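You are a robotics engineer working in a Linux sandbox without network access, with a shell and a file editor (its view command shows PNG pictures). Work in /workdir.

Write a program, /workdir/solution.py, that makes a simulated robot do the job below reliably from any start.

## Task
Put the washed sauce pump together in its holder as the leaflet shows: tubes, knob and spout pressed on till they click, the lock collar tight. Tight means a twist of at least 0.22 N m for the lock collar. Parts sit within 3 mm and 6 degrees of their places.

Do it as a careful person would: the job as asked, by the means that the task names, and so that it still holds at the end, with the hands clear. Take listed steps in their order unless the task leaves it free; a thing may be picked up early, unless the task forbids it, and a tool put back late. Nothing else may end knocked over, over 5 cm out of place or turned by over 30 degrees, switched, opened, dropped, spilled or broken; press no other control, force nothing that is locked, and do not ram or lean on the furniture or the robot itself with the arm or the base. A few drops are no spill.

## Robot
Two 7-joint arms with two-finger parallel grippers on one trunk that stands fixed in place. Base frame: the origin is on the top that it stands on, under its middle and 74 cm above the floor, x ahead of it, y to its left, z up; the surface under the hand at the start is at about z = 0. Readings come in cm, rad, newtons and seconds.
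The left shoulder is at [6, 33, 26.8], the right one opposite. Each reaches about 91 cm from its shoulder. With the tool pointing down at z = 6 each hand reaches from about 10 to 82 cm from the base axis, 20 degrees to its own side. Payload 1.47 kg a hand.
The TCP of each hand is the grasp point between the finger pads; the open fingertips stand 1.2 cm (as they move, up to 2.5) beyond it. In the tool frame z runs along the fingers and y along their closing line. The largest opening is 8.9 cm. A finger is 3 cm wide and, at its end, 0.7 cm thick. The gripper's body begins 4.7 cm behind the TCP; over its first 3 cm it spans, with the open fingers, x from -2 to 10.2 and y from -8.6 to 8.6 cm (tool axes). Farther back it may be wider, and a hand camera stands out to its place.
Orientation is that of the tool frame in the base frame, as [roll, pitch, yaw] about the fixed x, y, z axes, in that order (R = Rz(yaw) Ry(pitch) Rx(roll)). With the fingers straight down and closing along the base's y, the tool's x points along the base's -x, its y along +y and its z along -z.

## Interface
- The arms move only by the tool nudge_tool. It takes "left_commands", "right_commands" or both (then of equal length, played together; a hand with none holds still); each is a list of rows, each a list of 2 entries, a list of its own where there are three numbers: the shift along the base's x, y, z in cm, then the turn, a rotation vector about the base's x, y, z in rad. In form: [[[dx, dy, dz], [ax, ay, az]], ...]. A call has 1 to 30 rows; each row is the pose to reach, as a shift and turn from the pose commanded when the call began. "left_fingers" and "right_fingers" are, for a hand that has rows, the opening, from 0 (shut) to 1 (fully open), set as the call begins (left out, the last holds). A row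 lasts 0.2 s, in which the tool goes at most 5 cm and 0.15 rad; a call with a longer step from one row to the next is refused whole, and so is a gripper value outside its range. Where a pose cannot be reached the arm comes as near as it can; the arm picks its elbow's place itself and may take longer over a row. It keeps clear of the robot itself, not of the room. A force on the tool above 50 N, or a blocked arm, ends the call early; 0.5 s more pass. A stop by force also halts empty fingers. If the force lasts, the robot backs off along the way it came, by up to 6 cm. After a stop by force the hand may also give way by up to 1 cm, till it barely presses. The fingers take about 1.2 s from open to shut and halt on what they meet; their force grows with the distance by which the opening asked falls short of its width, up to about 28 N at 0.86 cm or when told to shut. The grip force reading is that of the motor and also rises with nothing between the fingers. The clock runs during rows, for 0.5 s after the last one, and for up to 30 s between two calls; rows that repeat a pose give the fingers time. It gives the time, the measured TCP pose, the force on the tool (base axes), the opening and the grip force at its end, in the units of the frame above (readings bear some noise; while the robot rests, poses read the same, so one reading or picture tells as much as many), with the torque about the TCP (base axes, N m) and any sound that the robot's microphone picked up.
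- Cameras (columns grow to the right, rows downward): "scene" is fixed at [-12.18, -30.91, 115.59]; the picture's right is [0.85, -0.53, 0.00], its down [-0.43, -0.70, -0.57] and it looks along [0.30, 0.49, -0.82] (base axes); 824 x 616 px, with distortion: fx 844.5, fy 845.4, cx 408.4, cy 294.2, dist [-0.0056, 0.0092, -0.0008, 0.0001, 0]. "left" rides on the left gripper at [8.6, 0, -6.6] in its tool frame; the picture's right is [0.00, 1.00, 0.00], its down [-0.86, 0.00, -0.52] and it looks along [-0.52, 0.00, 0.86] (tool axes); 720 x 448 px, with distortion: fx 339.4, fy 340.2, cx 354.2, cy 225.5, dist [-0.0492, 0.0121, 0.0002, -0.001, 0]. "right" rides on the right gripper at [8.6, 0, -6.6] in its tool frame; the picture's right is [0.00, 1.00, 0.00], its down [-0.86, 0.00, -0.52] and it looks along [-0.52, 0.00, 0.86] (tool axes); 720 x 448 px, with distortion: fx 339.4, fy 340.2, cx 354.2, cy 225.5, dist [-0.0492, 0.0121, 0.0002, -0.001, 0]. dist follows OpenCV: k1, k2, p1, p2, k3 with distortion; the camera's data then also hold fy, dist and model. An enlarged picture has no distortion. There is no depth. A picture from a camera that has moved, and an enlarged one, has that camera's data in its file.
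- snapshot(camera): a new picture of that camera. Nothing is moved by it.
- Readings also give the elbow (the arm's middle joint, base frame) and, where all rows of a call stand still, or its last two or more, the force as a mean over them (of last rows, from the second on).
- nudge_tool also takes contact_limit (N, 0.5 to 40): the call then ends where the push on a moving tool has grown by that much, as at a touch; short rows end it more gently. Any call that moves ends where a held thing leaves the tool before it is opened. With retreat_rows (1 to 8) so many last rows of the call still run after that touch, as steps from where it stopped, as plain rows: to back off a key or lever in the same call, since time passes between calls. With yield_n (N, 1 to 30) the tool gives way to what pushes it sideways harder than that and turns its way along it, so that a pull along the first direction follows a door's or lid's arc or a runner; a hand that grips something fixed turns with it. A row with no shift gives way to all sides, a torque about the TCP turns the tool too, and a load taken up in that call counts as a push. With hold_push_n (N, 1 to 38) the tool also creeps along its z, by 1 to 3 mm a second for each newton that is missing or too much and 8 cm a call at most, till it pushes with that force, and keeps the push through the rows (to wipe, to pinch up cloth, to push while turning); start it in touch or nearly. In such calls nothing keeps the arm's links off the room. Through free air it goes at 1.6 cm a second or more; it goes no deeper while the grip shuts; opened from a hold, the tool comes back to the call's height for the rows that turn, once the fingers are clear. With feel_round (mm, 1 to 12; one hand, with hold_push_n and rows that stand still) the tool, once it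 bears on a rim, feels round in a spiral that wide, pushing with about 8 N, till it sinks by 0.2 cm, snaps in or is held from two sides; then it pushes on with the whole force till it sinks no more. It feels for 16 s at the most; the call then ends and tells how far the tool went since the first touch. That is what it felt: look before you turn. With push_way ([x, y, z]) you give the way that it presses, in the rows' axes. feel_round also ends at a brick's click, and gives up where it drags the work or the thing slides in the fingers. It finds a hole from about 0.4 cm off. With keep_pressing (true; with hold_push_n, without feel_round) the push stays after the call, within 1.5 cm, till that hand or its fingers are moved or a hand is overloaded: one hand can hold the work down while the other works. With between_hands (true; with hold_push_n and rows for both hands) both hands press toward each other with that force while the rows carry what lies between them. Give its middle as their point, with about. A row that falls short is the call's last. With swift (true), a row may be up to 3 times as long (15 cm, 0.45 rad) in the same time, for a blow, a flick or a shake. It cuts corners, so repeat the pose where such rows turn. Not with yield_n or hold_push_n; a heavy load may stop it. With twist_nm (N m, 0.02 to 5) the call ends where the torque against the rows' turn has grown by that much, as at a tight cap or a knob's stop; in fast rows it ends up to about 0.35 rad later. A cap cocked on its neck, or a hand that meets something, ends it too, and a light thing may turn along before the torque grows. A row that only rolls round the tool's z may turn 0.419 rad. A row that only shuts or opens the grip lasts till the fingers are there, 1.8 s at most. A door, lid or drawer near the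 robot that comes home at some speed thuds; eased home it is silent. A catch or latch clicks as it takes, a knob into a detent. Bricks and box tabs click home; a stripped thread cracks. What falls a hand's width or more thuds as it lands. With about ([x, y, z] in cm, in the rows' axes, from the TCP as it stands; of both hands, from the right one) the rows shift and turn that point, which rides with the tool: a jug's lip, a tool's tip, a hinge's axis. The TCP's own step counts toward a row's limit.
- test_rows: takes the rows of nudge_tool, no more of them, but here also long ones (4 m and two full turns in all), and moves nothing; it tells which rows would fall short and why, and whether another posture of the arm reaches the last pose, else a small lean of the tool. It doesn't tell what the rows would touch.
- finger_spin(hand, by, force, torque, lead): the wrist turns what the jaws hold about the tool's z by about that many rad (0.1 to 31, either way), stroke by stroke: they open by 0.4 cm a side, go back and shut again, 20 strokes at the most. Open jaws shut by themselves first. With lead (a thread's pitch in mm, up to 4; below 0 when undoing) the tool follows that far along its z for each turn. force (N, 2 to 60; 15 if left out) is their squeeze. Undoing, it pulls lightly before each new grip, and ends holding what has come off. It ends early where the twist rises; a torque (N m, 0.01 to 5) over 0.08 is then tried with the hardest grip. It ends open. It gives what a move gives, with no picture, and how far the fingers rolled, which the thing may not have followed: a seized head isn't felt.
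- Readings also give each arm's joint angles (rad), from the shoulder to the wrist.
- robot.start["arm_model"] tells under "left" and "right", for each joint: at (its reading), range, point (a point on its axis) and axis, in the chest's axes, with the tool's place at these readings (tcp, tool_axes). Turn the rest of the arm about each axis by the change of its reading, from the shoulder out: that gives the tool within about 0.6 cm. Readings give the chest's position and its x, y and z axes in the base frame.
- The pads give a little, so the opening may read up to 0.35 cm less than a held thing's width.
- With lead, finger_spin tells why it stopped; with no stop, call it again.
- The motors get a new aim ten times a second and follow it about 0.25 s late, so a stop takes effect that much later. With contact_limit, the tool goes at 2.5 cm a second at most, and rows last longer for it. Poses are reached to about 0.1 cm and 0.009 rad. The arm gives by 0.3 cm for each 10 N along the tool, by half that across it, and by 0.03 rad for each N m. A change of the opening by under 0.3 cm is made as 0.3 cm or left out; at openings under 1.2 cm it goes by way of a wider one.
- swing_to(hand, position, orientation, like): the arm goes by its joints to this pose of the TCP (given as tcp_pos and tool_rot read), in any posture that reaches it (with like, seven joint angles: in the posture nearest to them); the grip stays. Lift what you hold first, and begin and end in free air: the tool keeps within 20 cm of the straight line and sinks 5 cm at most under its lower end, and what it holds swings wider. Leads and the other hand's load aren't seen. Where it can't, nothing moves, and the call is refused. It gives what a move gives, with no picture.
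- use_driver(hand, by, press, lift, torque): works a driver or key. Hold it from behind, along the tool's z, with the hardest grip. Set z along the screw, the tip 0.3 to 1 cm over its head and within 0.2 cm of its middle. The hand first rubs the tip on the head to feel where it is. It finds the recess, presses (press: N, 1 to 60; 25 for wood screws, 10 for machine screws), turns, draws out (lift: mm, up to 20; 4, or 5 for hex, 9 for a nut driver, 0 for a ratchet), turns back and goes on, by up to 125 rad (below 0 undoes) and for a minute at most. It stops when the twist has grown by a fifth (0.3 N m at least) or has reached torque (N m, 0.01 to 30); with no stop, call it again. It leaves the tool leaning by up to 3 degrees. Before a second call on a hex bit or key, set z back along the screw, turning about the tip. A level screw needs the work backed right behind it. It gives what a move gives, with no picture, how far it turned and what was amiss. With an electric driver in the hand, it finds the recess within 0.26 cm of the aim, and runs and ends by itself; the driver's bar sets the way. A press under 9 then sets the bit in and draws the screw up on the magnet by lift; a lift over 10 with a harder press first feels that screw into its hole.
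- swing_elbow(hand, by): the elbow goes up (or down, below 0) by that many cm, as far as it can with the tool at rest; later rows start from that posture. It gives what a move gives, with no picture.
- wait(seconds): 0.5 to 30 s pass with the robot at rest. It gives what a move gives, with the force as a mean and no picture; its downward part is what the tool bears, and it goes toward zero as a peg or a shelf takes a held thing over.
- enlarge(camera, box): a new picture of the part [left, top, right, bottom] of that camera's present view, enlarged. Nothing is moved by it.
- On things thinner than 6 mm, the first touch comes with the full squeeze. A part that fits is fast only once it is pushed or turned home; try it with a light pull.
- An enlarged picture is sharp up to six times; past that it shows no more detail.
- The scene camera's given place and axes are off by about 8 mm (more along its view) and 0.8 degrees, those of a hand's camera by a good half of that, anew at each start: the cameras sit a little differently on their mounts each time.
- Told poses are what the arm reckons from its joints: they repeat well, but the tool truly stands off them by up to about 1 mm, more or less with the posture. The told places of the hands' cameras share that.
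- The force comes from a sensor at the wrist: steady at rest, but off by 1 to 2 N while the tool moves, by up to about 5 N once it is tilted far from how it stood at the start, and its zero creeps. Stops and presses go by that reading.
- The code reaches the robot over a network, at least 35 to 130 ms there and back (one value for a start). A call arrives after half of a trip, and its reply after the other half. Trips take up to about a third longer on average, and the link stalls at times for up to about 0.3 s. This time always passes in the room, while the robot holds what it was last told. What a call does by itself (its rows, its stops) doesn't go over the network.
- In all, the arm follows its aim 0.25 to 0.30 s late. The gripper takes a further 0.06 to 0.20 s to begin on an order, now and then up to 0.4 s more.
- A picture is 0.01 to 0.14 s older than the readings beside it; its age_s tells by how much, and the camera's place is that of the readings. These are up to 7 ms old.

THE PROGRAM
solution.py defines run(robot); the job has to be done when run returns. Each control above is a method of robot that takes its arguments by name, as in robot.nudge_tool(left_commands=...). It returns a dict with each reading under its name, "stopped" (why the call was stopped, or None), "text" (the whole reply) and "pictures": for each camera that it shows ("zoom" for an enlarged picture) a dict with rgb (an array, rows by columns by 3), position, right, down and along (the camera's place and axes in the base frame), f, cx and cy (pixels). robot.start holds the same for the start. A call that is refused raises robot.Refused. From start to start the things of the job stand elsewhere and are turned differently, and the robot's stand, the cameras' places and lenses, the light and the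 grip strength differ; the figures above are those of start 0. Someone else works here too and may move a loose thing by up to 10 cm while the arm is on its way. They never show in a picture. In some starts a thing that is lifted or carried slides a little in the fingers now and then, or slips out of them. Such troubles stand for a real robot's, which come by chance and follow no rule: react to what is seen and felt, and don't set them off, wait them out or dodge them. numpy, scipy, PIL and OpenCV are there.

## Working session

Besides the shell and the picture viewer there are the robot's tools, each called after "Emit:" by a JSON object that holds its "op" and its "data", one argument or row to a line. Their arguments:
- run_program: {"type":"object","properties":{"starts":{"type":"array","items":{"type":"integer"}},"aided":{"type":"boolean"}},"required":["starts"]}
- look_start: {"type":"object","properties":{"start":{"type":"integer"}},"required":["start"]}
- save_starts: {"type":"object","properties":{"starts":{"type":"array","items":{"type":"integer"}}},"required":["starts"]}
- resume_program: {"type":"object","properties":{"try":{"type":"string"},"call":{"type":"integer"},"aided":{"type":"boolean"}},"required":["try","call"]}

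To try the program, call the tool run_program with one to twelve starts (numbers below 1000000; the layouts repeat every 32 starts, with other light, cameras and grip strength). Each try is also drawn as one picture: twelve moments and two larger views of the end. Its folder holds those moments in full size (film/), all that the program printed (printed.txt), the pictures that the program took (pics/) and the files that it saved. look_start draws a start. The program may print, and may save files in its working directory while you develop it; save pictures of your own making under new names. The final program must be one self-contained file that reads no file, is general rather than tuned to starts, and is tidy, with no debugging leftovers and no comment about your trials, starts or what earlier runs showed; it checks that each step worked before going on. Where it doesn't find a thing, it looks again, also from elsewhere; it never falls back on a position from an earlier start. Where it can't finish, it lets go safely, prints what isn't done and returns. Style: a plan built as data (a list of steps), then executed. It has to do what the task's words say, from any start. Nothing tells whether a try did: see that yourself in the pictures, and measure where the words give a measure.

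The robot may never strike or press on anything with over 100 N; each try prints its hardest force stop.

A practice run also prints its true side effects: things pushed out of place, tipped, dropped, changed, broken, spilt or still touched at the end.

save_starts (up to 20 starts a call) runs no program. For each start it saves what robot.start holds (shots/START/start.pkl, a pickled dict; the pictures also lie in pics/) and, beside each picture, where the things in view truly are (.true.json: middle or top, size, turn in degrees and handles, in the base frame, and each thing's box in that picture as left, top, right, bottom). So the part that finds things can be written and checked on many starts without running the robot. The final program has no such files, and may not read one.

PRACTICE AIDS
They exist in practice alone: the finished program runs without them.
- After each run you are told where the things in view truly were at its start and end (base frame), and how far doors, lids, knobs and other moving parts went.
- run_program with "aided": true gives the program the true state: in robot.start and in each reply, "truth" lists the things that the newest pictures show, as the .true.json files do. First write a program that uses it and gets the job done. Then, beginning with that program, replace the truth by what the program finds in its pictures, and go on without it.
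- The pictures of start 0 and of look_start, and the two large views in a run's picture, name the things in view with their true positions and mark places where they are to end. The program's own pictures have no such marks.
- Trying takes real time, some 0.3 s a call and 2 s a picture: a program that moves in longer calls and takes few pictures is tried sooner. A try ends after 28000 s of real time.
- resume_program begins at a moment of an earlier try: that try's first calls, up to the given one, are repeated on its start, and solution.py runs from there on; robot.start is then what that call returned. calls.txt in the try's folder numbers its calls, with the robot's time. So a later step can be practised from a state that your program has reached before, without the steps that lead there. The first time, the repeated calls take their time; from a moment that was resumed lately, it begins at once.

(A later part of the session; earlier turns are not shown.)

```bash
cd /workdir; cat src/g_building.py src/h_plan.py; cat dev/harness.py; cat dev/build.sh; cat dev/edit.py
```

```text
# ---------------------------------------------------------------- building

PARKING = pose((12, -66, 38), downward(0.0))        # where the right hand waits
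WORK_YAW = -np.pi / 2       # parts are built in with the hand's camera on this side of the station
TRIES = 6
# What is added to the aim (x, y in the station's frame) at each try to set a part on.
NUDGES = ((0, 0), (0, 0), (0, 0.1), (0, -0.1), (0.1, 0), (-0.1, 0), (0, 0.2), (0, -0.2))
HARDEST = 47.0              # N: the hardest press
FLANGED = ("barrel", "tube")        # the parts that the fingertips press by a flange
STIFFNESS = 17.0            # N for each cm that the hand is told to go into what it presses on
STROKE = 0.9                # the hand turns the collar from so far on one side of WORK_YAW to the other
TIGHT, ENOUGH = 0.36, 0.26  # N m: the twist aimed at, and the least that is accepted


@dataclass
class Step:
    """A step of the job.  Heights are those of the part over its seat."""
    part: str
    action: str             # the method of Builder that does it
    onto: tuple = ()        # what guides the part as it enters, and what guides it further down
    entry: float = 0.0      # the height at which it enters
    home: float = 0.3       # below this height it is on, and may be let go or pressed or screwed home
    peek: tuple = (0, 0)    # how far aside (tool x, y) it is held while its place is looked at


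class Builder:
    """Carries out the steps of the plan."""

    def __init__(self, robot):
        self.rig = Rig(robot)
        self.arm, self.scene = self.rig.left, Scene(self.rig)
        self.handler = Handler(self.scene)
        self.free = np.zeros(3)     # the force reading with nothing touched

    def carry_out(self, step):
        """Tries a step until it has worked; False if it has not."""
        for _ in range(TRIES):
            try:
                self.handler.empty_hand()
                getattr(self, step.action)(step)
                return True
            except Trouble as trouble:
                print(f"{step.action} {step.part}: {trouble}")
        return False

    def withdraw(self):
        """Lets go of anything that is still held, and lifts the hand clear."""
        arm = self.arm
        for action in (self.handler.empty_hand, self.put_down_here, lambda: arm.rise(GATE - arm.tool[2, 3])):
            try:
                action()
            except Trouble as trouble:
                print(f"withdraw: {trouble}")

    def put_down_here(self):
        if self.arm.load and not self.arm.load_gone:
            self.arm.sink(shifted(self.arm.aim, -(self.arm.held.points(0.5)[:, 2].min() + 0.5) * UP), 0.3, 3)
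            self.handler.let_go(0.8)
        self.arm.load = None

    # -- getting ready

    def survey(self, _):
        """Parks the right hand, and finds the holder, the rack, the leaflet and the parts."""
        scene, right = self.scene, self.rig.right
        found = scene.find_station()
        if np.linalg.norm(right.tool[:3, 3] - PARKING[:3, 3]) > 2:
            right.go(PARKING, Relief([Thing("leaflet", pose((50, y, 0))) for y in (-50, -10, 30, 70)]), floor=28)
        if not found:
            self.arm.go(turned(shifted(self.arm.aim, 2 * UP), 0.5 * UP, self.arm.aim[:3, 3]), Relief([]), floor=GATE)
            raise Trouble("the holder was not seen")
        views = scene.tour(SURVEY)
        if len(views) < 4 or not scene.calibrate(views):
            raise Trouble("the holder does not fit the pictures")
        scene.take_stock(views)

    def lay_ready(self, step):
        self.handler.make_handy(step.part)

    # -- bringing a part to its place

    def height(self, step):
        return self.arm.held.T[2, 3] - self.scene.seat(step.part)[2, 3]

    def tool_for(self, step, height):
        """The tool pose at which the part in the hand stands upright so far over its seat."""
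        seat, load = shifted(self.scene.seat(step.part), height * UP), self.arm.load
        if load.kind not in KEYED:
            seat[:3, :3] = self.scene.foot.T[:3, :3] @ spin(azimuth(downward(WORK_YAW) @ load.T[:3, 0]))
        return seat @ inverse(load.T)

    def guide(self, name, view):
        """Fits the foot or a part that is built in; gives how far aside from its place it stands at each height."""
        scene = self.scene
        thing = scene.foot if name == "foot" else scene.parts[name]
        others, top = [*scene.things(without=thing), self.arm.held], thing.shape.solids[-1].high[2]
        pivot, slack, span = thing.T[:3, 3] + top * thing.T[:3, 2], [0.2, 0.2, 0.01, 0.004, 0.004, 0.01], 0.25
        if name == "plunger":
            pivot, slack, span = thing.T[:3, 3], [0.08, 0.08, 0.01, 0.04, 0.04, 0], 0.5
        before = thing.T
        if fit(thing, [view], slack, span, others, pivot=pivot) < 0.3:
            thing.T = before
        if name == "foot":
            thing.T = pose(thing.T[:3, 3] * [1, 1, 0], spin(azimuth(thing.T[:3, 0])))
            return lambda z: np.zeros(3)
        start, axis = thing.T[:3, 3], thing.T[:3, 2]
        return lambda z: (start + axis * (min(z - start[2], top)) - scene.seat(name)[:3, 3]) * [1, 1, 0]

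    def line_up(self, step, nudge):
        """Brings the part to just over its place by a picture of both; gives the tool poses of its way down."""
        arm, scene = self.arm, self.scene
        over = self.tool_for(step, step.entry + 3)
        peek, mouth = shifted(over, over[:3, :2] @ step.peek), scene.seat(step.part)[:3, 3] + step.entry * UP
        if np.linalg.norm((arm.aim - over)[:2, 3]) < 1 and np.linalg.norm(turn_between(arm.aim, over)) < 0.2:
            arm.travel(arm.line(arm.aim, shifted(arm.aim, (over - arm.aim)[2, 3] * UP), peek))
        elif not arm.go(peek, Relief(scene.things()), [over, self.tool_for(step, 0)]):
            raise Trouble("the arm found no way to the pump")
        view = scene.picture(arm.held.points(1.0), mouth + 2 * circle(2, 1) - 1.5 * UP)
        if not (scene.measure_load(view, [0.05, 0.03, 0.4, 0.005, 0.02, 0.02])
                or scene.measure_load(view, [0.5, 0.05, 0.8, 0.01, 0.15, 0.1])):
            raise Trouble(f"the {arm.load.kind} does not sit in the fingers as it should")
        guides, level = [self.guide(name, view) for name in step.onto], mouth[2] - step.entry
        nudge = scene.foot.T[:3, :2] @ nudge
        lag = np.zeros(3)

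        def way(height):
            share = ramp(height, step.entry / 2, max(step.entry - 0.8, step.entry / 2 + 0.1))
            aside = share * guides[0](level + height) + (1 - share) * guides[-1](level + height)
            return shifted(self.tool_for(step, height), aside + nudge + lag)

        arm.travel(arm.line(arm.aim, way(step.entry + 2.8)))
        for height in step.entry + np.array([1.9, 1.1, 0.45]):
            arm.travel([way(height)])
            lag += ((way(height) @ arm.load.T - arm.held.T)[:3, 3] - lag) * [0.6, 0.6, 0]
        self.free = arm.read("force")
        return way

    def push(self, limit, depth, stride):
        """Presses down bit by bit, giving way sideways, up to a force or a depth or a snap; True at a snap."""
        arm, bottom = self.arm, self.arm.tool[2, 3] - depth
        for _ in range(int((limit / STIFFNESS + depth) / stride) + 4):
            force = arm.read("force") - self.free
            if force[2] > limit or arm.tool[2, 3] < bottom:
                break
            stopped = arm.run([shifted(arm.aim, 0.025 * force * [1, 1, 0] - stride * UP)] * 3)
            if "snap" in self.rig.heard[-1] or stopped:
                return "snap" in self.rig.heard[-1]
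        return False

    def relax(self):
        """Takes the push off without moving what is held."""
        self.arm.move(shifted(self.arm.aim, (self.arm.tool - self.arm.aim)[:3, 3] + 0.03 * UP))

    def lower(self, step, way, end):
        """Lowers the part along its way to the height end or to where it rests; False if it stands on a rim."""
        arm, give = self.arm, np.zeros(3)
        for _ in range(5):
            rows = [shifted(way(height), give) for height in steps(self.height(step), end, 0.25)[1:]]
            if not arm.run(rows, contact_limit=3) or self.height(step) < step.home:
                return True
            touch, before = self.height(step), arm.aim
            self.push(10, 0.25, 0.12)
            if self.height(step) < step.home:
                return True
            if self.height(step) > touch - 0.15:
                break
            give += (arm.aim - before)[:3, 3] * [1, 1, 0]
        return False

    def set_on(self, step, end=-0.5):
        """Takes the part and brings it down onto its place, unless it is there already."""
        if step.part in self.scene.built:
            return
        self.handler.make_handy(step.part)
        if not self.handler.take(step.part, True):
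            self.handler.move_aside(step.part)
            raise Trouble("the arm found no way to the part")
        for nudge in NUDGES:
            way = self.line_up(step, nudge)
            try:
                if self.lower(step, way, end):
                    return
            except Trouble:
                if not self.arm.load_gone:
                    self.arm.rise(step.entry + 3 - self.height(step))
                    raise
                self.leave(step)
                return self.check(step, step.home)
        self.arm.rise(step.entry + 3 - self.height(step))
        raise Trouble("it would not go on")

    def let_go(self, step, gap):
        """Opens the fingers, and notes the part as standing on its place."""
        if self.arm.load:
            place = self.arm.held.T[:2, 3]
            self.handler.let_go(gap)
            self.scene.parts[step.part].T = self.scene.seat(step.part)
            self.scene.built.add(step.part)
            if step.action == "press_on":
                self.scene.parts[step.part].T[:2, 3] = place

    def leave(self, step):
        """Lets go of the part on its place, and lifts the hand over the pump."""
        self.let_go(step, 0.6)
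        top = max(self.scene.parts[name].points(0.5)[:, 2].max() for name in self.scene.built)
        self.arm.rise(max(top, 6) + 4 - self.arm.aim[2, 3])

    def check(self, step, high=0.25):
        """Makes sure by a picture that a part sits on its place, or no more than `high` over it."""
        scene, part = self.scene, self.scene.parts[step.part]
        view = scene.picture(part.points(1.0))
        seen = Thing(part.kind, part.T)
        quality = fit(seen, [view], [0.05, 0.05, 0.2, 0.01, 0.01, 0.05], 0.2, scene.things(without=part))
        self.note(step, view, seen, quality)

    def note(self, *what):
        pass

    # -- the ways to build a part in

    def drop_in(self, step):
        """Holds the part into its place as far as the fingers allow, and lets it go."""
        self.set_on(step, end=step.home - 0.1)
        self.leave(step)
        self.check(step)

    def slide_on(self, step):
        self.set_on(step)
        self.leave(step)
        self.check(step)

    def press_on(self, step):
        """Presses a part home till it clicks: in the grip as hard as that holds, and else from on top."""
        arm, scene, kind = self.arm, self.scene, kind_of(step.part)
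        self.set_on(step)
        snapped = False
        if arm.load:
            snapped = self.push(HARDEST if kind in FLANGED else 12, 2.0, 0.2)
            self.relax()
        self.leave(step)
        if not snapped:
            part, opening = scene.parts[step.part], 2.6 * (kind == "barrel")
            top = pose(part.T[:3, 3] + (part.shape.solids[0].high[2] + tip(opening)) * UP,
                       scene.foot.T[:3, :3] @ downward(WORK_YAW))
            arm.fingers(opening)
            arm.travel(arm.line(arm.aim, shifted(top, (arm.aim - top)[2, 3] * UP), shifted(top, (step.home + 0.6) * UP)))
            arm.settle(shifted(top, (step.home + 0.6) * UP))
            self.free = arm.read("force")
            arm.sink(shifted(top, -0.5 * UP), 0.2, 3)
            snapped = self.push(HARDEST, 2.0, 0.2)
            self.leave(step)
            arm.fingers(5)
        if not snapped:
            raise Trouble("it did not click")
        self.check(step)

    def screw_on(self, step):
        """Sets the collar on the thread and turns it, stroke by stroke, until it is tight."""
        arm, scene, width = self.arm, self.scene, GRIPS["collar"].width
        self.set_on(step)
        axis = (arm.held if arm.load else scene.parts["barrel"]).T[:3, 3] * [1, 1, 0]
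        grip = pose(axis + (scene.seat(step.part)[2, 3] + 2.9) * UP, scene.foot.T[:3, :3] @ downward(WORK_YAW))
        if arm.load:
            self.push(2.0, 0.3, 0.1)
            self.turn(axis, STROKE, 0.05)
            self.let_go(step, 0.4)
        else:
            arm.fingers(width + 0.8)
            arm.move(shifted(grip, (arm.aim - grip)[2, 3] * UP))
        for _ in range(20):
            arm.travel(arm.line(arm.aim, turned(grip, STROKE * UP, axis)))
            zero = arm.read("wrist_torque")[2]
            arm.fingers(width - SQUEEZE)
            tight = self.turn(axis, 2 * STROKE, 0.12) and self.tighten(axis, zero)
            arm.fingers(width + 0.8)
            if tight:
                break
        self.leave(step)
        if not tight:
            raise Trouble("it did not get tight")
        self.check(step)

    def turn(self, axis, angle, drop):
        """Turns the hand clockwise about an upright axis; gives the reason if it was stopped."""
        arm = self.arm
        return arm.run([shifted(turned(arm.aim, -part * angle * UP, axis), -part * drop * UP)
                        for part in steps(0, 1, 0.09 / angle)[1:]], twist_nm=0.2)

    def tighten(self, axis, zero):
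        """Turns on in small steps; True if the twist that is held reaches what is asked for."""
        arm, twists = self.arm, []
        for _ in range(14):
            arm.run([turned(arm.aim, -0.012 * UP, axis)] * 3)
            twists.append(arm.read("wrist_torque")[2] - zero)
            if twists[-1] > TIGHT:
                return True
        return np.median(twists[-5:]) > ENOUGH


# ---------------------------------------------------------------- the job

PLAN = [
    Step("the table", "survey"),
    *(Step(name, "lay_ready") for name in ("cover", "barrel", "plunger", "spring", "ball 1", "ball 2", "tube", "collar",
                                           "ring 1", "ring 2", "knob", "spout")),
    Step("ball 1", "drop_in", onto=("foot",), entry=1.45, home=1.5),
    Step("ball 2", "drop_in", onto=("foot",), entry=1.45, home=1.5),
    Step("barrel", "press_on", onto=("foot",), entry=1.5, home=1.2, peek=(-1.5, 0)),
    Step("tube", "press_on", onto=("foot",), entry=1.5, home=1.2, peek=(0, 3)),
    Step("spring", "drop_in", onto=("barrel",), entry=8.4, home=5.5),
    Step("plunger", "slide_on", onto=("barrel",), entry=3.9),
    Step("cover", "slide_on", onto=("tube", "barrel"), entry=8.1, peek=(-5, 0)),
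    Step("collar", "screw_on", onto=("plunger", "barrel"), entry=7.2, home=0.8),
    Step("ring 1", "slide_on", onto=("plunger",), entry=5.5),
    Step("ring 2", "slide_on", onto=("plunger",), entry=4.3),
    Step("knob", "press_on", onto=("plunger",), entry=1.15, home=0.7),
    Step("spout", "press_on", onto=("tube",), entry=1.35, home=0.8, peek=(0, 3.5)),
]


def run(robot):
    builder = Builder(robot)
    for number, step in enumerate(PLAN):
        if not builder.carry_out(step):
            print("not done:", ", ".join(left.part for left in PLAN[number:] if left.onto))
            break
    else:
        print("the pump is put together")
    builder.withdraw()


# ======== dev harness
import pickle,time,traceback
np.set_printoptions(precision=2,suppress=True,linewidth=200)
NAMES={'valve ball':'ball','return spring':'spring','plunger':'plunger','pump cover':'cover','portion ring':'ring','outlet tube':'tube','lock collar':'collar','red knob':'knob','swivel spout':'spout','pump barrel':'barrel','valve foot':'foot'}
DEV=dict(log='log.txt',truth=[],spy=None)
def log(*a):
    with open(DEV['log'],'a') as f: print(*a,file=f)
def _pack(r):
    r=dict(r)
    if r.get('pictures'): r['pictures']={n:{**p,'rgb':cv2.imencode('.png',p['rgb'])[1]} for n,p in r['pictures'].items()}
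    return r
class Spy:
    def __init__(s,robot,record=True):
        s.r=robot; s.start=robot.start; s.Refused=robot.Refused; s.n=0; DEV['spy']=s
        s.out=open('replies.pkl','wb') if record else None
        if s.out: pickle.dump(_pack(robot.start),s.out)
    def __getattr__(s,name):
        def f(**k):
            s.n+=1
            try: r=getattr(s.r,name)(**k)
            except s.r.Refused as e:
                if s.out: pickle.dump((name,str(e)),s.out); s.out.flush()
                log(s.n,name,'REFUSED',str(e)[:200]); raise
            if s.out: pickle.dump((name,_pack(r)),s.out); s.out.flush()
            if r.get('truth'): DEV['truth']=r['truth']
            h='right' if 'right_commands' in k or k.get('hand')=='right' else 'left'
            opt=' '.join(f"{a.split('_')[-1]}={round(b,2) if isinstance(b,float) else b}" for a,b in k.items() if 'commands' not in a and a not in('position','orientation','like','hand'))
            if name=='wait': pass
            elif h+'_tcp_pos' in r:
                extra={a:str(b)[:80] for a,b in r.items() if a not in('stopped','text','t','truth','pictures','chest position','chest axes') and not a.startswith(('left_','right_')) and 'joints allow' not in a and 'so far' not in a and 'stopped in' not in a}
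                st=(r['stopped'] or '').replace('the force on the tool changed by as much as was asked','touch').replace('stopped in ','').replace(' (left hand)','').split(';')[0][:70]
                log(s.n,f"t{r['t']:.0f}",name[:2]+h[0],len(k.get(h+'_commands',())),opt,'p',*r[h+'_tcp_pos'],'r',*r[h+'_tool_rot'],'F',*r[h+'_force'],'M',*r[h+'_wrist_torque'],'w',r[h+'_grip_width'],st,extra or '')
            elif name=='test_rows':
                if 'every row' not in r['text']: log(s.n,'test',h,r['text'][:200].replace('\n',' '))
            else: log(s.n,name,opt)
            return r
        return f
def _vs(thing):
    c=[t for t in DEV['truth'] if NAMES.get(t['name'])==thing.kind]
    s=f"{thing.middle} lean {np.degrees(lean(thing.T)):.1f}"
    if not c: return s
    t=min(c,key=lambda t:np.linalg.norm(t['centre']-thing.middle))
    return s+f" err {thing.middle-t['centre']} tilt {t['tilt']}"
def _wrap(owner,name,after):
    old=getattr(owner,name)
    def new(*a,**k):
        r=old(*a,**k); after(r,*a,**k); return r
    setattr(owner,name,new)
_search,_fit=search,fit
def search(kind,*a):
    DEV['quiet']=True; th,sc=_search(kind,*a); DEV['quiet']=False
    log('  SEARCH',kind,f'{sc:.2f}',th and _vs(th)); return th,sc
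def fit(thing,views,slack,*a,**k):
    T0=thing.T; m0=thing.middle; q=_fit(thing,views,slack,*a,**k)
    if len(views)==1 and np.any(slack): log('  fit',thing.kind,f'q {q:.2f} moved',thing.middle-m0,np.degrees(turn_between(T0,thing.T)).round(1),'at',_vs(thing))
    return q
_wrap(Scene,'shown',lambda r,s,p,v:log('  shown',p.kind,f'{r[0]:.2f} sight {r[1]:.2f} views {len(v)}'))
_wrap(Scene,'calibrate',lambda r,s,v:log('  CALIB',r,len(v),s.station.T[:3,3],s.mount_error[:3,3],len(s.leaflets)))
_wrap(Handler,'approach',lambda r,s,p,fit_:log('  APPROACH',p.kind,fit_,r and f'open {r[0]:.1f} tilt {np.degrees(np.pi-lean(p.T@r[1])):.0f}'))
_wrap(Builder,'lower',lambda r,s,st,*a:log('  LOWER',st.part,r,f'height {s.height(st):.2f}'))
_wrap(Builder,'line_up',lambda r,s,st,n:log('  LINEUP',st.part,n,'held',s.arm.held.T[:3,3],'aim',(r(s.height(st))@s.arm.load.T)[:3,3]))
_carry=Builder.carry_out
def _carry_out(s,step):
    DEV['step']=step.action+' '+step.part; log(f'== {step.action} {step.part} call {DEV["spy"].n} cpu {time.process_time():.0f}'); return _carry(s,step)
Builder.carry_out=_carry_out
_print=print
def print(*a,**k):
    if 'file' in k: return _print(*a,**k)
    log('!!',*a); _print(*a)
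_run=run
def run(robot):
    try: _run(Spy(robot))
    except Exception: log('CRASH',traceback.format_exc()); raise
    log(f'END cpu {time.process_time():.0f}')
def _dump(view,s,*a,**k):
    with open(DEV.get('states','states.pkl'),'ab') as f:
        pickle.dump(dict(n=DEV['spy'].n,parts={n:(p.kind,p.T) for n,p in s.parts.items()},built=set(s.built),station=s.station.T,foot=s.foot.T,leaflets=[l.T for l in s.leaflets],
                         load=s.arm.load and (s.arm.load.kind,s.arm.load.T),mount_error=s.mount_error.copy(),step=DEV.get('step'),aim=s.arm.aim),f)
_wrap(Scene,'picture',_dump)
cd /workdir; cat src/[a-z]_*.py dev/harness.py > solution.py; python -m py_compile solution.py && python -m pyflakes solution.py 2>/dev/null | grep -v redefinition | head
class F:
    def __init__(s,p): s.p='/workdir/src/'+p; s.s=open(s.p).read()
    def rep(s,a,b):
        assert s.s.count(a)==1,(a,s.s.count(a)); s.s=s.s.replace(a,b); s.save()
    def between(s,a,b,new):
        assert s.s.count(a)==1,(a,s.s.count(a))
        i=s.s.index(a); j=len(s.s) if b is None else s.s.index(b,i+1); s.s=s.s[:i]+new+s.s[j:]; s.save()
    def save(s): open(s.p,'w').write(s.s)
```

```bash
cd /workdir; sed -n 208,256p src/b_shapes.py; sed -n 1,52p src/c_arm.py
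```

```text
@dataclass(eq=False)
class Thing:
    """Something on the table: its kind and its pose."""
    kind: str
    T: np.ndarray

    @property
    def shape(self):
        return SHAPES[self.kind]

    @property
    def middle(self):
        return self.T[:3, :3] @ self.shape.middle + self.T[:3, 3]

    def points(self, spacing):
        return apply(self.T, self.shape.skin(spacing))

    def trace(self, eye, rays, limit=np.inf):
        way, met = self.middle - eye, np.full(len(rays), np.inf)
        near = way @ way - (rays @ way) ** 2 / np.einsum("ij,ij->i", rays, rays) < self.shape.reach ** 2
        if near.any():
            met[near] = self.shape.trace(local(self.T, eye), rays[near] @ self.T[:3, :3], limit)
        return met


class Relief:
    """The heights of things as seen from above."""
    CELL, LOW, SIZE = 0.1, np.array([-16.0, -64.0]), (1024, 1536)

    def __init__(self, things):
        points = np.concatenate([thing.points(0.14) for thing in things] + [np.zeros((1, 3))])
        self.maps = {0: np.zeros(self.SIZE, np.float32)}
        np.maximum.at(self.maps[0], self.cells(points, self.CELL, self.SIZE), points[:, 2].astype(np.float32))

    def cells(self, points, cell, size):
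        return tuple(((points[..., k] - self.LOW[k]) / cell).astype(int).clip(0, size[k] - 1) for k in (0, 1))

    def top(self, points, radius):
        """The greatest height within about that radius of the points."""
        pool = 2 ** max(0, int(np.log2(radius / self.CELL / 2.5)))
        if radius not in self.maps:
            coarse = cv2.dilate(self.maps[0], np.ones((pool, pool)), anchor=(0, 0))[::pool, ::pool]
            width = 1 + 2 * round(radius / self.CELL / pool)
            self.maps[radius] = cv2.dilate(coarse, cv2.getStructuringElement(cv2.MORPH_ELLIPSE, (width, width)))
        return self.maps[radius][self.cells(points, self.CELL * pool, self.maps[radius].shape)]

    def gap(self, points, radius):
        """The least height of each set of points (..., m, 3) over what lies within the radius."""
        return (points[..., 2] - self.top(points, radius)).min(-1)


# ---------------------------------------------------------------- the arms

WIDEST = 8.9
GATE = 30.0         # the height at which the hand swings by its joints
# Balls round the links of the left arm stretched upward: link, x, y, z from the shoulder, radius.
LINK_BALLS = np.array([
    (0, 0, 0, -27, 6.3), (0, 0, 0, -21, 5), (0, 0, 0, -16, 4.8), (1, 0, 0, -10, 4.8), (1, 0, 0, -5, 4.8),
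    (1, 0, 0, 0, 5), (2, 0, -8.5, 0, 5), (2, 0, -8.5, 6, 4.4), (2, 0, -5, 12, 4.6), (2, 0, 0, 16, 5),
    (3, 1, 0, 22, 5), (3, 5.2, 0, 29.3, 5), (4, 5.2, 8, 29.3, 4.8), (4, 1, 7, 35, 4.4), (4, -2.5, 0, 41, 4.4),
    (5, -2.5, 0, 47, 4.2), (5, -2.5, 4.5, 53, 3.5), (5, -2.5, 7, 58, 3), (5, -2.5, 6.5, 63.5, 3.8),
    (6, -2.5, 0, 63.5, 4.2), (6, -10.1, 0, 64, 4.2), (6, -10.1, 0, 70, 4)])
# Balls round the gripper: x, y, z in the tool frame, radius.
HAND_BALLS = np.array([(0, 0, -14, 4.2), (0, -2, -8.5, 3.4), (0, 2, -8.5, 3.4), (8.8, 0, -8.5, 2.6),
                       (6, 0, -12, 1.8), (-4.5, 0, -10, 2), (0, -5.5, -5.5, 2), (0, 5.5, -5.5, 2),
                       (0, -2, -1, 1.7), (0, 2, -1, 1.7)])
# Balls round the pole between the arms and its head.
POLE_BALLS = np.r_[np.linspace((0, 0, 10, 3), (-12.7, 0, 51, 3), 12), np.linspace((-13, 0, 54, 4), (-17, 0, 70, 4), 5),
                   [(-12, 0, 80, 9)]]
HAND_BODY = (Block((-2.2, -5.1, -8), (2.8, 5.1, -4.7)), Block((-3.8, -5.1, -18), (3.8, 5.1, -8)),
             Block((-5.8, -1.9, -12.2), (-3.3, 1.9, -8.1)), Block((3, -1.5, -13.8), (10, 1.5, -10)),
             Block((6.9, -2.3, -10.5), (10.8, 2.3, -5.8)))


def tip(width):
    """How far the fingertips stand beyond the TCP at this opening."""
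    return np.sqrt(5.5 ** 2 - (width / 2 - 0.9) ** 2) - 3.0


def finger_blocks(width):
    """The fingers' plates and ribs at an opening, and the knuckles and links behind them."""
    y, z = width / 2, tip(width)
    near = [(1.6, y + 0.7, z - 4.3, z), (0.8, y + 1.4, z - 4.3, z - 1.1)]
    far = [(1.5, y + 2.1, z - 5.8, z - 4.3), (1.4, 5.3 + 0.39 * width, -8, -3.4)]
    return [[Block((-x, side * y, back), (x, side * out, front)) for x, out, back, front in group for side in (-1, 1)]
            for group in (near, far)]


def finger_shape(width):
    """The name of the fingers' shape at an opening."""
    name = f"fingers {width}"
    if name not in SHAPES:
        SHAPES[name] = Shape(*sum(finger_blocks(width), []))
    return name


class Hand:
    """Points of the gripper at an opening, and of what it holds, in the tool frame."""

    def __init__(self, width, load=np.zeros((0, 3))):
        near, far = finger_blocks(width)
```

```bash
cd /workdir; cat dev/plantest.py dev/rec.py dev/vis.py dev/findtest.py /tmp/rp.py; ls dev dev/found runs; tail -3 /tmp/a.txt /tmp/b.txt; ls -la runs/018_start160 runs/018_start161
```

```text
exec(open('/workdir/dev/vis.py').read())
def scene_for(s):
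    d=rundir(s); R=FakeRobot(d); B=Builder(R); sc=B.scene
    B.rig.readings.update({k:v for k,v in pics(d)[-1]['readings'].items()}); B.arm.aim=B.arm.tool
    f=pickle.load(open(f'/workdir/dev/found/{s}.pkl','rb'))
    sc.station,sc.foot=Thing('station',f['station']),Thing('foot',f['station']); sc.leaflets=[Thing('leaflet',f['leaflet'])]
    sc.parts={n:Thing(*p) for n,p in f['parts'].items()}
    return B
def test(s):
    B=scene_for(s); sc,H=B.scene,B.handler; out=[]; t0=time.time(); st={}
    def take(name,fitting):
        part=sc.parts[name]
        for c,o,g in itertools.islice(H.grasps(part,False),40):
            pl=next(H.free_places(part,g),None)
            if pl is not None:
                out.append(f"{name} {np.degrees(lean(part.T)):.0f}>{np.degrees(lean(pl)):.0f} c{c:.1f} g{(o-GRIPS[part.kind].width)/2:.1f} t{np.degrees(np.pi-lean(part.T@g)):.0f}/{np.degrees(np.pi-lean(pl@g)):.0f}")
                part.T=pl; return True
        out.append(f'({name} none)'); return False
    H.take=take; H.set_down=lambda:None; H.locate=lambda n:None
    for step in PLAN:
        if step.action=='lay_ready':
            try: H.make_handy(step.part)
            except (Trouble,KeyError) as e: out.append(f'**{e}**')
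    print(s,f'{time.time()-t0:.0f}s',' | '.join(out),flush=True)
if __name__=='__main__':
    for s in sys.argv[1:]: test(int(s))
import pickle,cv2,glob,numpy as np
def stream(p):
    with open(p,'rb') as f:
        while True:
            try: yield pickle.load(f)
            except (EOFError,pickle.UnpicklingError): return
def unpack(r):
    if isinstance(r,dict) and r.get('pictures'): r=dict(r); r['pictures']={n:{**p,'rgb':cv2.imdecode(p['rgb'],1)} for n,p in r['pictures'].items()}
    return r
def rdir(s): return sorted(glob.glob(f'/workdir/runs/*_start{s}'))[-1] if str(s).isdigit() else s
class Replay:
    class Refused(Exception): pass
    def __init__(s,d): s.it=stream(d+'/replies.pkl'); s.start=unpack(next(s.it))
    def __getattr__(s,name):
        def f(**k):
            n,r=next(s.it); assert n==name,(n,name)
            if isinstance(r,str): raise s.Refused(r)
            return unpack(r)
        return f
class Run:
    """Recorded run: at(n) gives (Builder with state at picture call n, view, truth)."""
    def __init__(s,start,S):
        s.d=rdir(start); s.R=list(stream(s.d+'/replies.pkl')); s.states={x['n']:x for x in stream(s.d+'/states.pkl')}; s.S=S
    def at(s,n):
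        S=s.S; st=s.states[n]
        class Rb: start=unpack(s.R[0])
        B=S.Builder(Rb); sc=B.scene
        for k in (*range(1,12),n-1):
            if isinstance(s.R[k][1],dict): B.rig.readings.update({a:b for a,b in s.R[k][1].items() if a!='pictures'})
        sc.station,sc.foot=S.Thing('station',st['station']),S.Thing('foot',st['foot']); sc.leaflets=[S.Thing('leaflet',T) for T in st['leaflets']]
        sc.parts={k:S.Thing(*p) for k,p in st['parts'].items()}; sc.built=set(st['built']); sc.mount_error[:]=st['mount_error']
        B.arm.load=st['load'] and S.Thing(*st['load']); B.arm.aim=st['aim']
        r=unpack(s.R[n][1]); return B,sc.view(list(r['pictures'].values())[0]),r.get('truth')
import sys,time,copy,json; sys.path.insert(0,'/workdir/dev')
from data import *; from montage import montage; import lib
S=lib.load(); globals().update({k:v for k,v in vars(S).items() if not k.startswith('__')})
np.set_printoptions(precision=2,suppress=True,linewidth=170)
NAMES={'valve ball':'ball','return spring':'spring','plunger':'plunger','pump cover':'cover','portion ring':'ring','outlet tube':'tube','lock collar':'collar','red knob':'knob','swivel spout':'spout','pump barrel':'barrel','valve foot':'foot','sauce pump leaflet':'leaflet'}
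def readpic(f):
    p=json.load(open(f[:-4]+'.json')); p=dict(p.get('camera',p)) if isinstance(p.get('camera'),dict) else p; p['rgb']=cv2.imread(f)[...,::-1].copy(); return p
class FakeRobot:
    def __init__(s,d):
        s.start=pickle.load(open(d+'/start.pkl','rb'))
        if 'pictures' not in s.start: s.start['pictures']={n:readpic(f'{d}/pics/000_{n}.png') for n in('scene','left','right')}
    def snapshot(s,camera): return dict(pictures={camera:s.start['pictures'][camera]})
def overlay(v,things,others=(),scale=1,box=None):
    im=cv2.resize(v.image[...,::-1].copy(),None,fx=scale,fy=scale,interpolation=cv2.INTER_CUBIC)
    for t in things:
        pl=apply(t.T,v.outline(t,[o for o in (*things,*others) if o is not t])[0]); u,w,_=v.pixels(local(v.camera,pl))
        for a,b in zip(u,w): cv2.circle(im,(int(((a+.5)*scale-.5)*16),int(((b+.5)*scale-.5)*16)),14,(255,0,255),-1,cv2.LINE_AA,4)
    return im if box is None else im[box[1]*scale:box[3]*scale,box[0]*scale:box[2]*scale]
def truths(P):
    out=[]
    for p in P:
        for t in p['truth'] or []:
            if t['name'] in NAMES and not any(o['name']==t['name'] and np.linalg.norm(np.subtract(o['centre'],t['centre']))<0.5 for o in out): out.append(t)
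    return out
exec(open('/workdir/dev/vis.py').read())
def test(s):
    d=rundir(s); P=pics(d); R=FakeRobot(d); rig=Rig(R); sc=Scene(rig); t0=time.time()
    T=truths(P+[dict(truth=R.start['truth'])]); F=np.array([*[t for t in T if t['name']=='valve foot'][0]['centre'][:2],0]); out=[]
    ok=sc.find_station(); e=sc.station.T[:3,3]-F; out.append(f"st {'' if ok else '**NO**'}{np.linalg.norm(e):.1f} {np.degrees(azimuth(sc.station.T[:3,0])):.0f}")
    V=[]
    for p in P[2:]: rig.readings.update(p['readings']); V.append(sc.view(p['picture']))
    ok=sc.calibrate(V); off=sc.station.T[:3,3]-F; out.append(f"cal {'' if ok else '**NO**'}{np.linalg.norm(off):.2f}")
    L=[t for t in T if 'leaflet' in t['name']][0]; e=(sc.leaflets[0].middle-L['centre'])[:2]; dy=np.degrees(azimuth(sc.leaflets[0].T[:3,0]))-L['yaw']-90
    if len(sc.leaflets)>1 or np.abs(e).max()>0.5 or abs(dy)>1.5: out.append(f'**leaf {len(sc.leaflets)} {e} {dy:.1f}**')
    import sol
    def note(k,th,score):
        name=k+' 1' if k in('ball','ring') else k; c=[t for t in T if NAMES[t['name']]==k]
        if th is None: out.append(f'**{k} NONE**'); return
        t=min(c,key=lambda t:np.linalg.norm(t['centre']-th.middle)); e=th.middle-t['centre']-off; tl=np.degrees(lean(th.T))
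        dt=0 if k=='ball' else min(abs(tl-t['tilt']),abs(180-tl-t['tilt']) if k in('spring','ring','cover') else 999)
        bad=np.linalg.norm(e)>0.25 or dt>4 or score<WANTED[name]
        out.append(f"{k[:2]} {100*score:.0f}"+(f" **{e} tilt {tl:.0f}/{t['tilt']}**" if bad else ''))
    def spy(k,*a):
        r=search(k,*a); note(k,*r); return r
    sol.search=spy; t1=time.time(); sc.take_stock(V)
    print(s,f'{t1-t0:.0f}+{time.time()-t1:.0f}s','|'.join(out),flush=True)
    pickle.dump(dict(parts={n:(p.kind,p.T) for n,p in sc.parts.items()},station=sc.station.T,leaflet=sc.leaflets[0].T),open(f'/workdir/dev/found/{s}.pkl','wb'))
    return sc,V
if __name__=='__main__':
    for s in sys.argv[1:]: sc,V=test(int(s))
import sys,os; sys.path.insert(0,'/workdir/dev')
from rec import *
import types
d=rdir(sys.argv[1]); src=open(d+'/solution.py').read(); src=src[:src.index('# ======== dev harness')]+open('/workdir/dev/harness.py').read()
m=types.ModuleType('sol'); sys.modules['sol']=m; exec(src,m.__dict__); m.DEV.update(log='/tmp/rp%s.log'%sys.argv[1],states=d+'/states.pkl')
m._run(m.Spy(Replay(d),record=False))
dev:
armfit.py
ba0.pkl
ba0.py
base0.py
build.sh
collect.py
data.py
dims.py
e1.py
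e2.py
e3.py
e4.py
e5.py
edit.py
findall.sh
findtest.py
found
harness.py
lib.py
m0.png
m1.png
m2.png
meas.py
meas2.py
mech.py
montage.py
plantest.py
proto.py
rec.py
res1.py
sttest.py
truthscene.py
vis.py

dev/found:
128.pkl
129.pkl
130.pkl
131.pkl
132.pkl
133.pkl
134.pkl
135.pkl
136.pkl
137.pkl
138.pkl
139.pkl
140.pkl
141.pkl
142.pkl
143.pkl
144.pkl
145.pkl
146.pkl
147.pkl
148.pkl
149.pkl
150.pkl
151.pkl
152.pkl
153.pkl
154.pkl
155.pkl
156.pkl
157.pkl
158.pkl
159.pkl

runs:
003_start1
004_start0
005_start0
006_start0
007_start0
008_start0
009_start0
010_start26
010_start30
010_start5
011_start0
012_start0
013_start32
013_start64
013_start96
014_start64
015_start128
015_start129
015_start130
015_start131
015_start132
015_start133
015_start134
015_start135
015_start136
015_start137
015_start138
016_start139
016_start140
016_start141
016_start142
016_start143
016_start144
016_start145
016_start146
016_start147
016_start148
016_start149
017_start150
017_start151
017_start152
017_start153
017_start154
017_start155
017_start156
017_start157
017_start158
017_start159
018_start160
018_start161
018_start162
018_start163
runs/018_start160:
total 57948
drwxr-xr-x  4 agent agent     4096 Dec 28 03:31 .
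drwxr-xr-x 54 agent agent     4096 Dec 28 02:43 ..
-rw-r--r--  1 agent agent    21748 Jan  1  1970 calls.txt
drwxr-xr-x  2 agent agent     4096 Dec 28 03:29 film
-rw-r--r--  1 agent agent  1403765 Jan  1  1970 film.png
-rw-r--r--  1 agent agent    99286 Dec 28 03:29 log.txt
drwxr-xr-x  2 agent agent    12288 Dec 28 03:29 pics
-rw-r--r--  1 agent agent      176 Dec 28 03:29 printed.txt
-rw-r--r--  1 agent agent 57302299 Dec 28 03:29 replies.pkl
-rw-r--r--  1 agent agent   100657 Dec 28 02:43 solution.py
-rw-r--r--  1 agent agent   363484 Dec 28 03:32 states.pkl

runs/018_start161:
total 38968
drwxr-xr-x  4 agent agent     4096 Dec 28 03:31 .
drwxr-xr-x 54 agent agent     4096 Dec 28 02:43 ..
-rw-r--r--  1 agent agent    14523 Jan  1  1970 calls.txt
drwxr-xr-x  2 agent agent     4096 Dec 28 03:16 film
-rw-r--r--  1 agent agent  1423709 Jan  1  1970 film.png
-rw-r--r--  1 agent agent    68339 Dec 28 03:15 log.txt
drwxr-xr-x  2 agent agent     4096 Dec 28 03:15 pics
-rw-r--r--  1 agent agent       25 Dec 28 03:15 printed.txt
-rw-r--r--  1 agent agent 38031922 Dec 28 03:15 replies.pkl
-rw-r--r--  1 agent agent   100657 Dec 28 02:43 solution.py
-rw-r--r--  1 agent agent   222837 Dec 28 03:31 states.pkltail: option used in invalid context -- 3
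```

```bash
cd /workdir; sed -n 192,207p src/b_shapes.py; tail -n 3 /tmp/a.txt; tail -n 3 /tmp/b.txt; grep -n "^==" runs/018_start161/log.txt; cat dev/lib.py dev/data.py dev/montage.py
```

```text
    "station": Shape(Block((-4.05, -7.05, 0), (4.05, 7.05, 0.4), "blue"),
                     Block((-3.05, -5.55, 0.4), (3.05, 5.55, 1.8), "blue"),
                     Block((-7.5, 12.5, 0), (17.5, 27.5, 0.8), "blue"),
                     post(6.5, 16, [(0.8, 1.9, 1.55), (2.3, 1.9, 1.55)]), post(6.5, 24, [(0.8, 0.65, 0), (2.3, 0.65, 0)]),
                     post(14.5, 16, [(0.8, 1.1, 0), (2.3, 1.1, 0)]), post(14.5, 24, [(0.8, 1.1, 0), (2.3, 1.1, 0)]),
                     Block((9.6, 4, 0), (16.4, 5, 1.3)), Block((9.6, -5, 0), (16.4, -4, 1.3)),
                     Block((12.1, -4, 0), (13.9, 4, 0.25))),
    "plates": Shape(Block((-4.04, -7.05, 0), (4.04, 7.05, 0.2), "blue"), Block((-7.5, 12.5, 0), (17.5, 27.5, 0.66), "blue")),
    "neighbour": Shape(Block((-9, -52, 0), (19, -40, 3.2))),
    "base": Shape(Lathe([(0, 6.3, 0), (1.2, 6.3, 0), (1.2, 4.7, 0), (14, 4.7, 0)])),
    "leaflet": Shape(Block((0, -21, 0), (0.1, 21, 28.2), frame=LEAFLET_FACE),
                     Block((0, -21, 0), (0.1, 21, 28.2), frame=pose((19.3, 0, 0), LEAFLET_FACE[:3, :3].T))),
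    "mast": Shape(Lathe([(0, 5, 0), (9, 5, 0)]), Block((-10, -2.7, 9), (8.2, 2.7, 11.5))),
}


lay_ready ring 2: the ring could not be laid ready
lay_ready ring 2: the ring could not be laid ready
the pump is put together
the pump is put together
1:== survey the table call 0 cpu 1
47:== lay_ready cover call 60 cpu 46
70:== lay_ready barrel call 79 cpu 47
96:== lay_ready plunger call 102 cpu 49
97:== lay_ready spring call 102 cpu 49
98:== lay_ready ball 1 call 102 cpu 49
123:== lay_ready ball 2 call 123 cpu 51
124:== lay_ready tube call 123 cpu 51
125:== lay_ready collar call 123 cpu 51
126:== lay_ready ring 1 call 123 cpu 52
150:== lay_ready ring 2 call 143 cpu 53
151:== lay_ready knob call 143 cpu 53
178:== lay_ready spout call 167 cpu 55
208:== drop_in ball 1 call 195 cpu 57
240:== drop_in ball 2 call 223 cpu 58
277:== press_on barrel call 257 cpu 60
321:== press_on tube call 296 cpu 61
364:== drop_in spring call 334 cpu 62
399:== slide_on plunger call 366 cpu 63
438:== slide_on cover call 402 cpu 65
500:== screw_on collar call 455 cpu 66
586:== slide_on ring 1 call 536 cpu 68
617:== slide_on ring 2 call 563 cpu 69
646:== press_on knob call 587 cpu 70
694:== press_on spout call 631 cpu 72
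import glob,sys,os,types,pickle,json
def load(files=None,extra=''):
    src=''.join(open(f).read() for f in (files or sorted(glob.glob('/workdir/src/[a-z]_*.py'))))+extra
    open('/tmp/_sol.py','w').write(src)
    m=types.ModuleType('sol'); sys.modules['sol']=m; exec(compile(src,'/tmp/_sol.py','exec'),m.__dict__); return m
import glob,pickle,cv2,numpy as np
def rundir(s): return glob.glob(f'/workdir/runs/01[567]_start{s}')[0]
def pics(d):
    P=pickle.load(open(d+'/pics.pkl','rb'))
    for p in P: p['picture']['rgb']=cv2.imdecode(p['picture']['rgb'],1)
    return P
import sys, cv2, numpy as np
def montage(ims, cols, scale=1.0, labels=None):
    ims=[cv2.resize(i,None,fx=scale,fy=scale,interpolation=cv2.INTER_AREA if scale<1 else cv2.INTER_CUBIC) for i in ims]
    h=max(i.shape[0] for i in ims); w=max(i.shape[1] for i in ims)
    rows=(len(ims)+cols-1)//cols
    M=np.zeros((rows*h,cols*w,3),np.uint8)
    for k,i in enumerate(ims):
        if i.ndim==2: i=cv2.cvtColor(i,cv2.COLOR_GRAY2BGR)
        r,c=divmod(k,cols); M[r*h:r*h+i.shape[0],c*w:c*w+i.shape[1]]=i
        if labels: cv2.putText(M,str(labels[k]),(c*w+4,r*h+18),0,0.6,(0,255,255),2)
    return M
if __name__=='__main__':
    out=sys.argv[1]; cols=int(sys.argv[2]); sc=float(sys.argv[3]); fs=sys.argv[4:]
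    cv2.imwrite(out,montage([cv2.imread(f) for f in fs],cols,sc,[f.replace('/pics','').replace('.png','')[-22:] for f in fs]))
```

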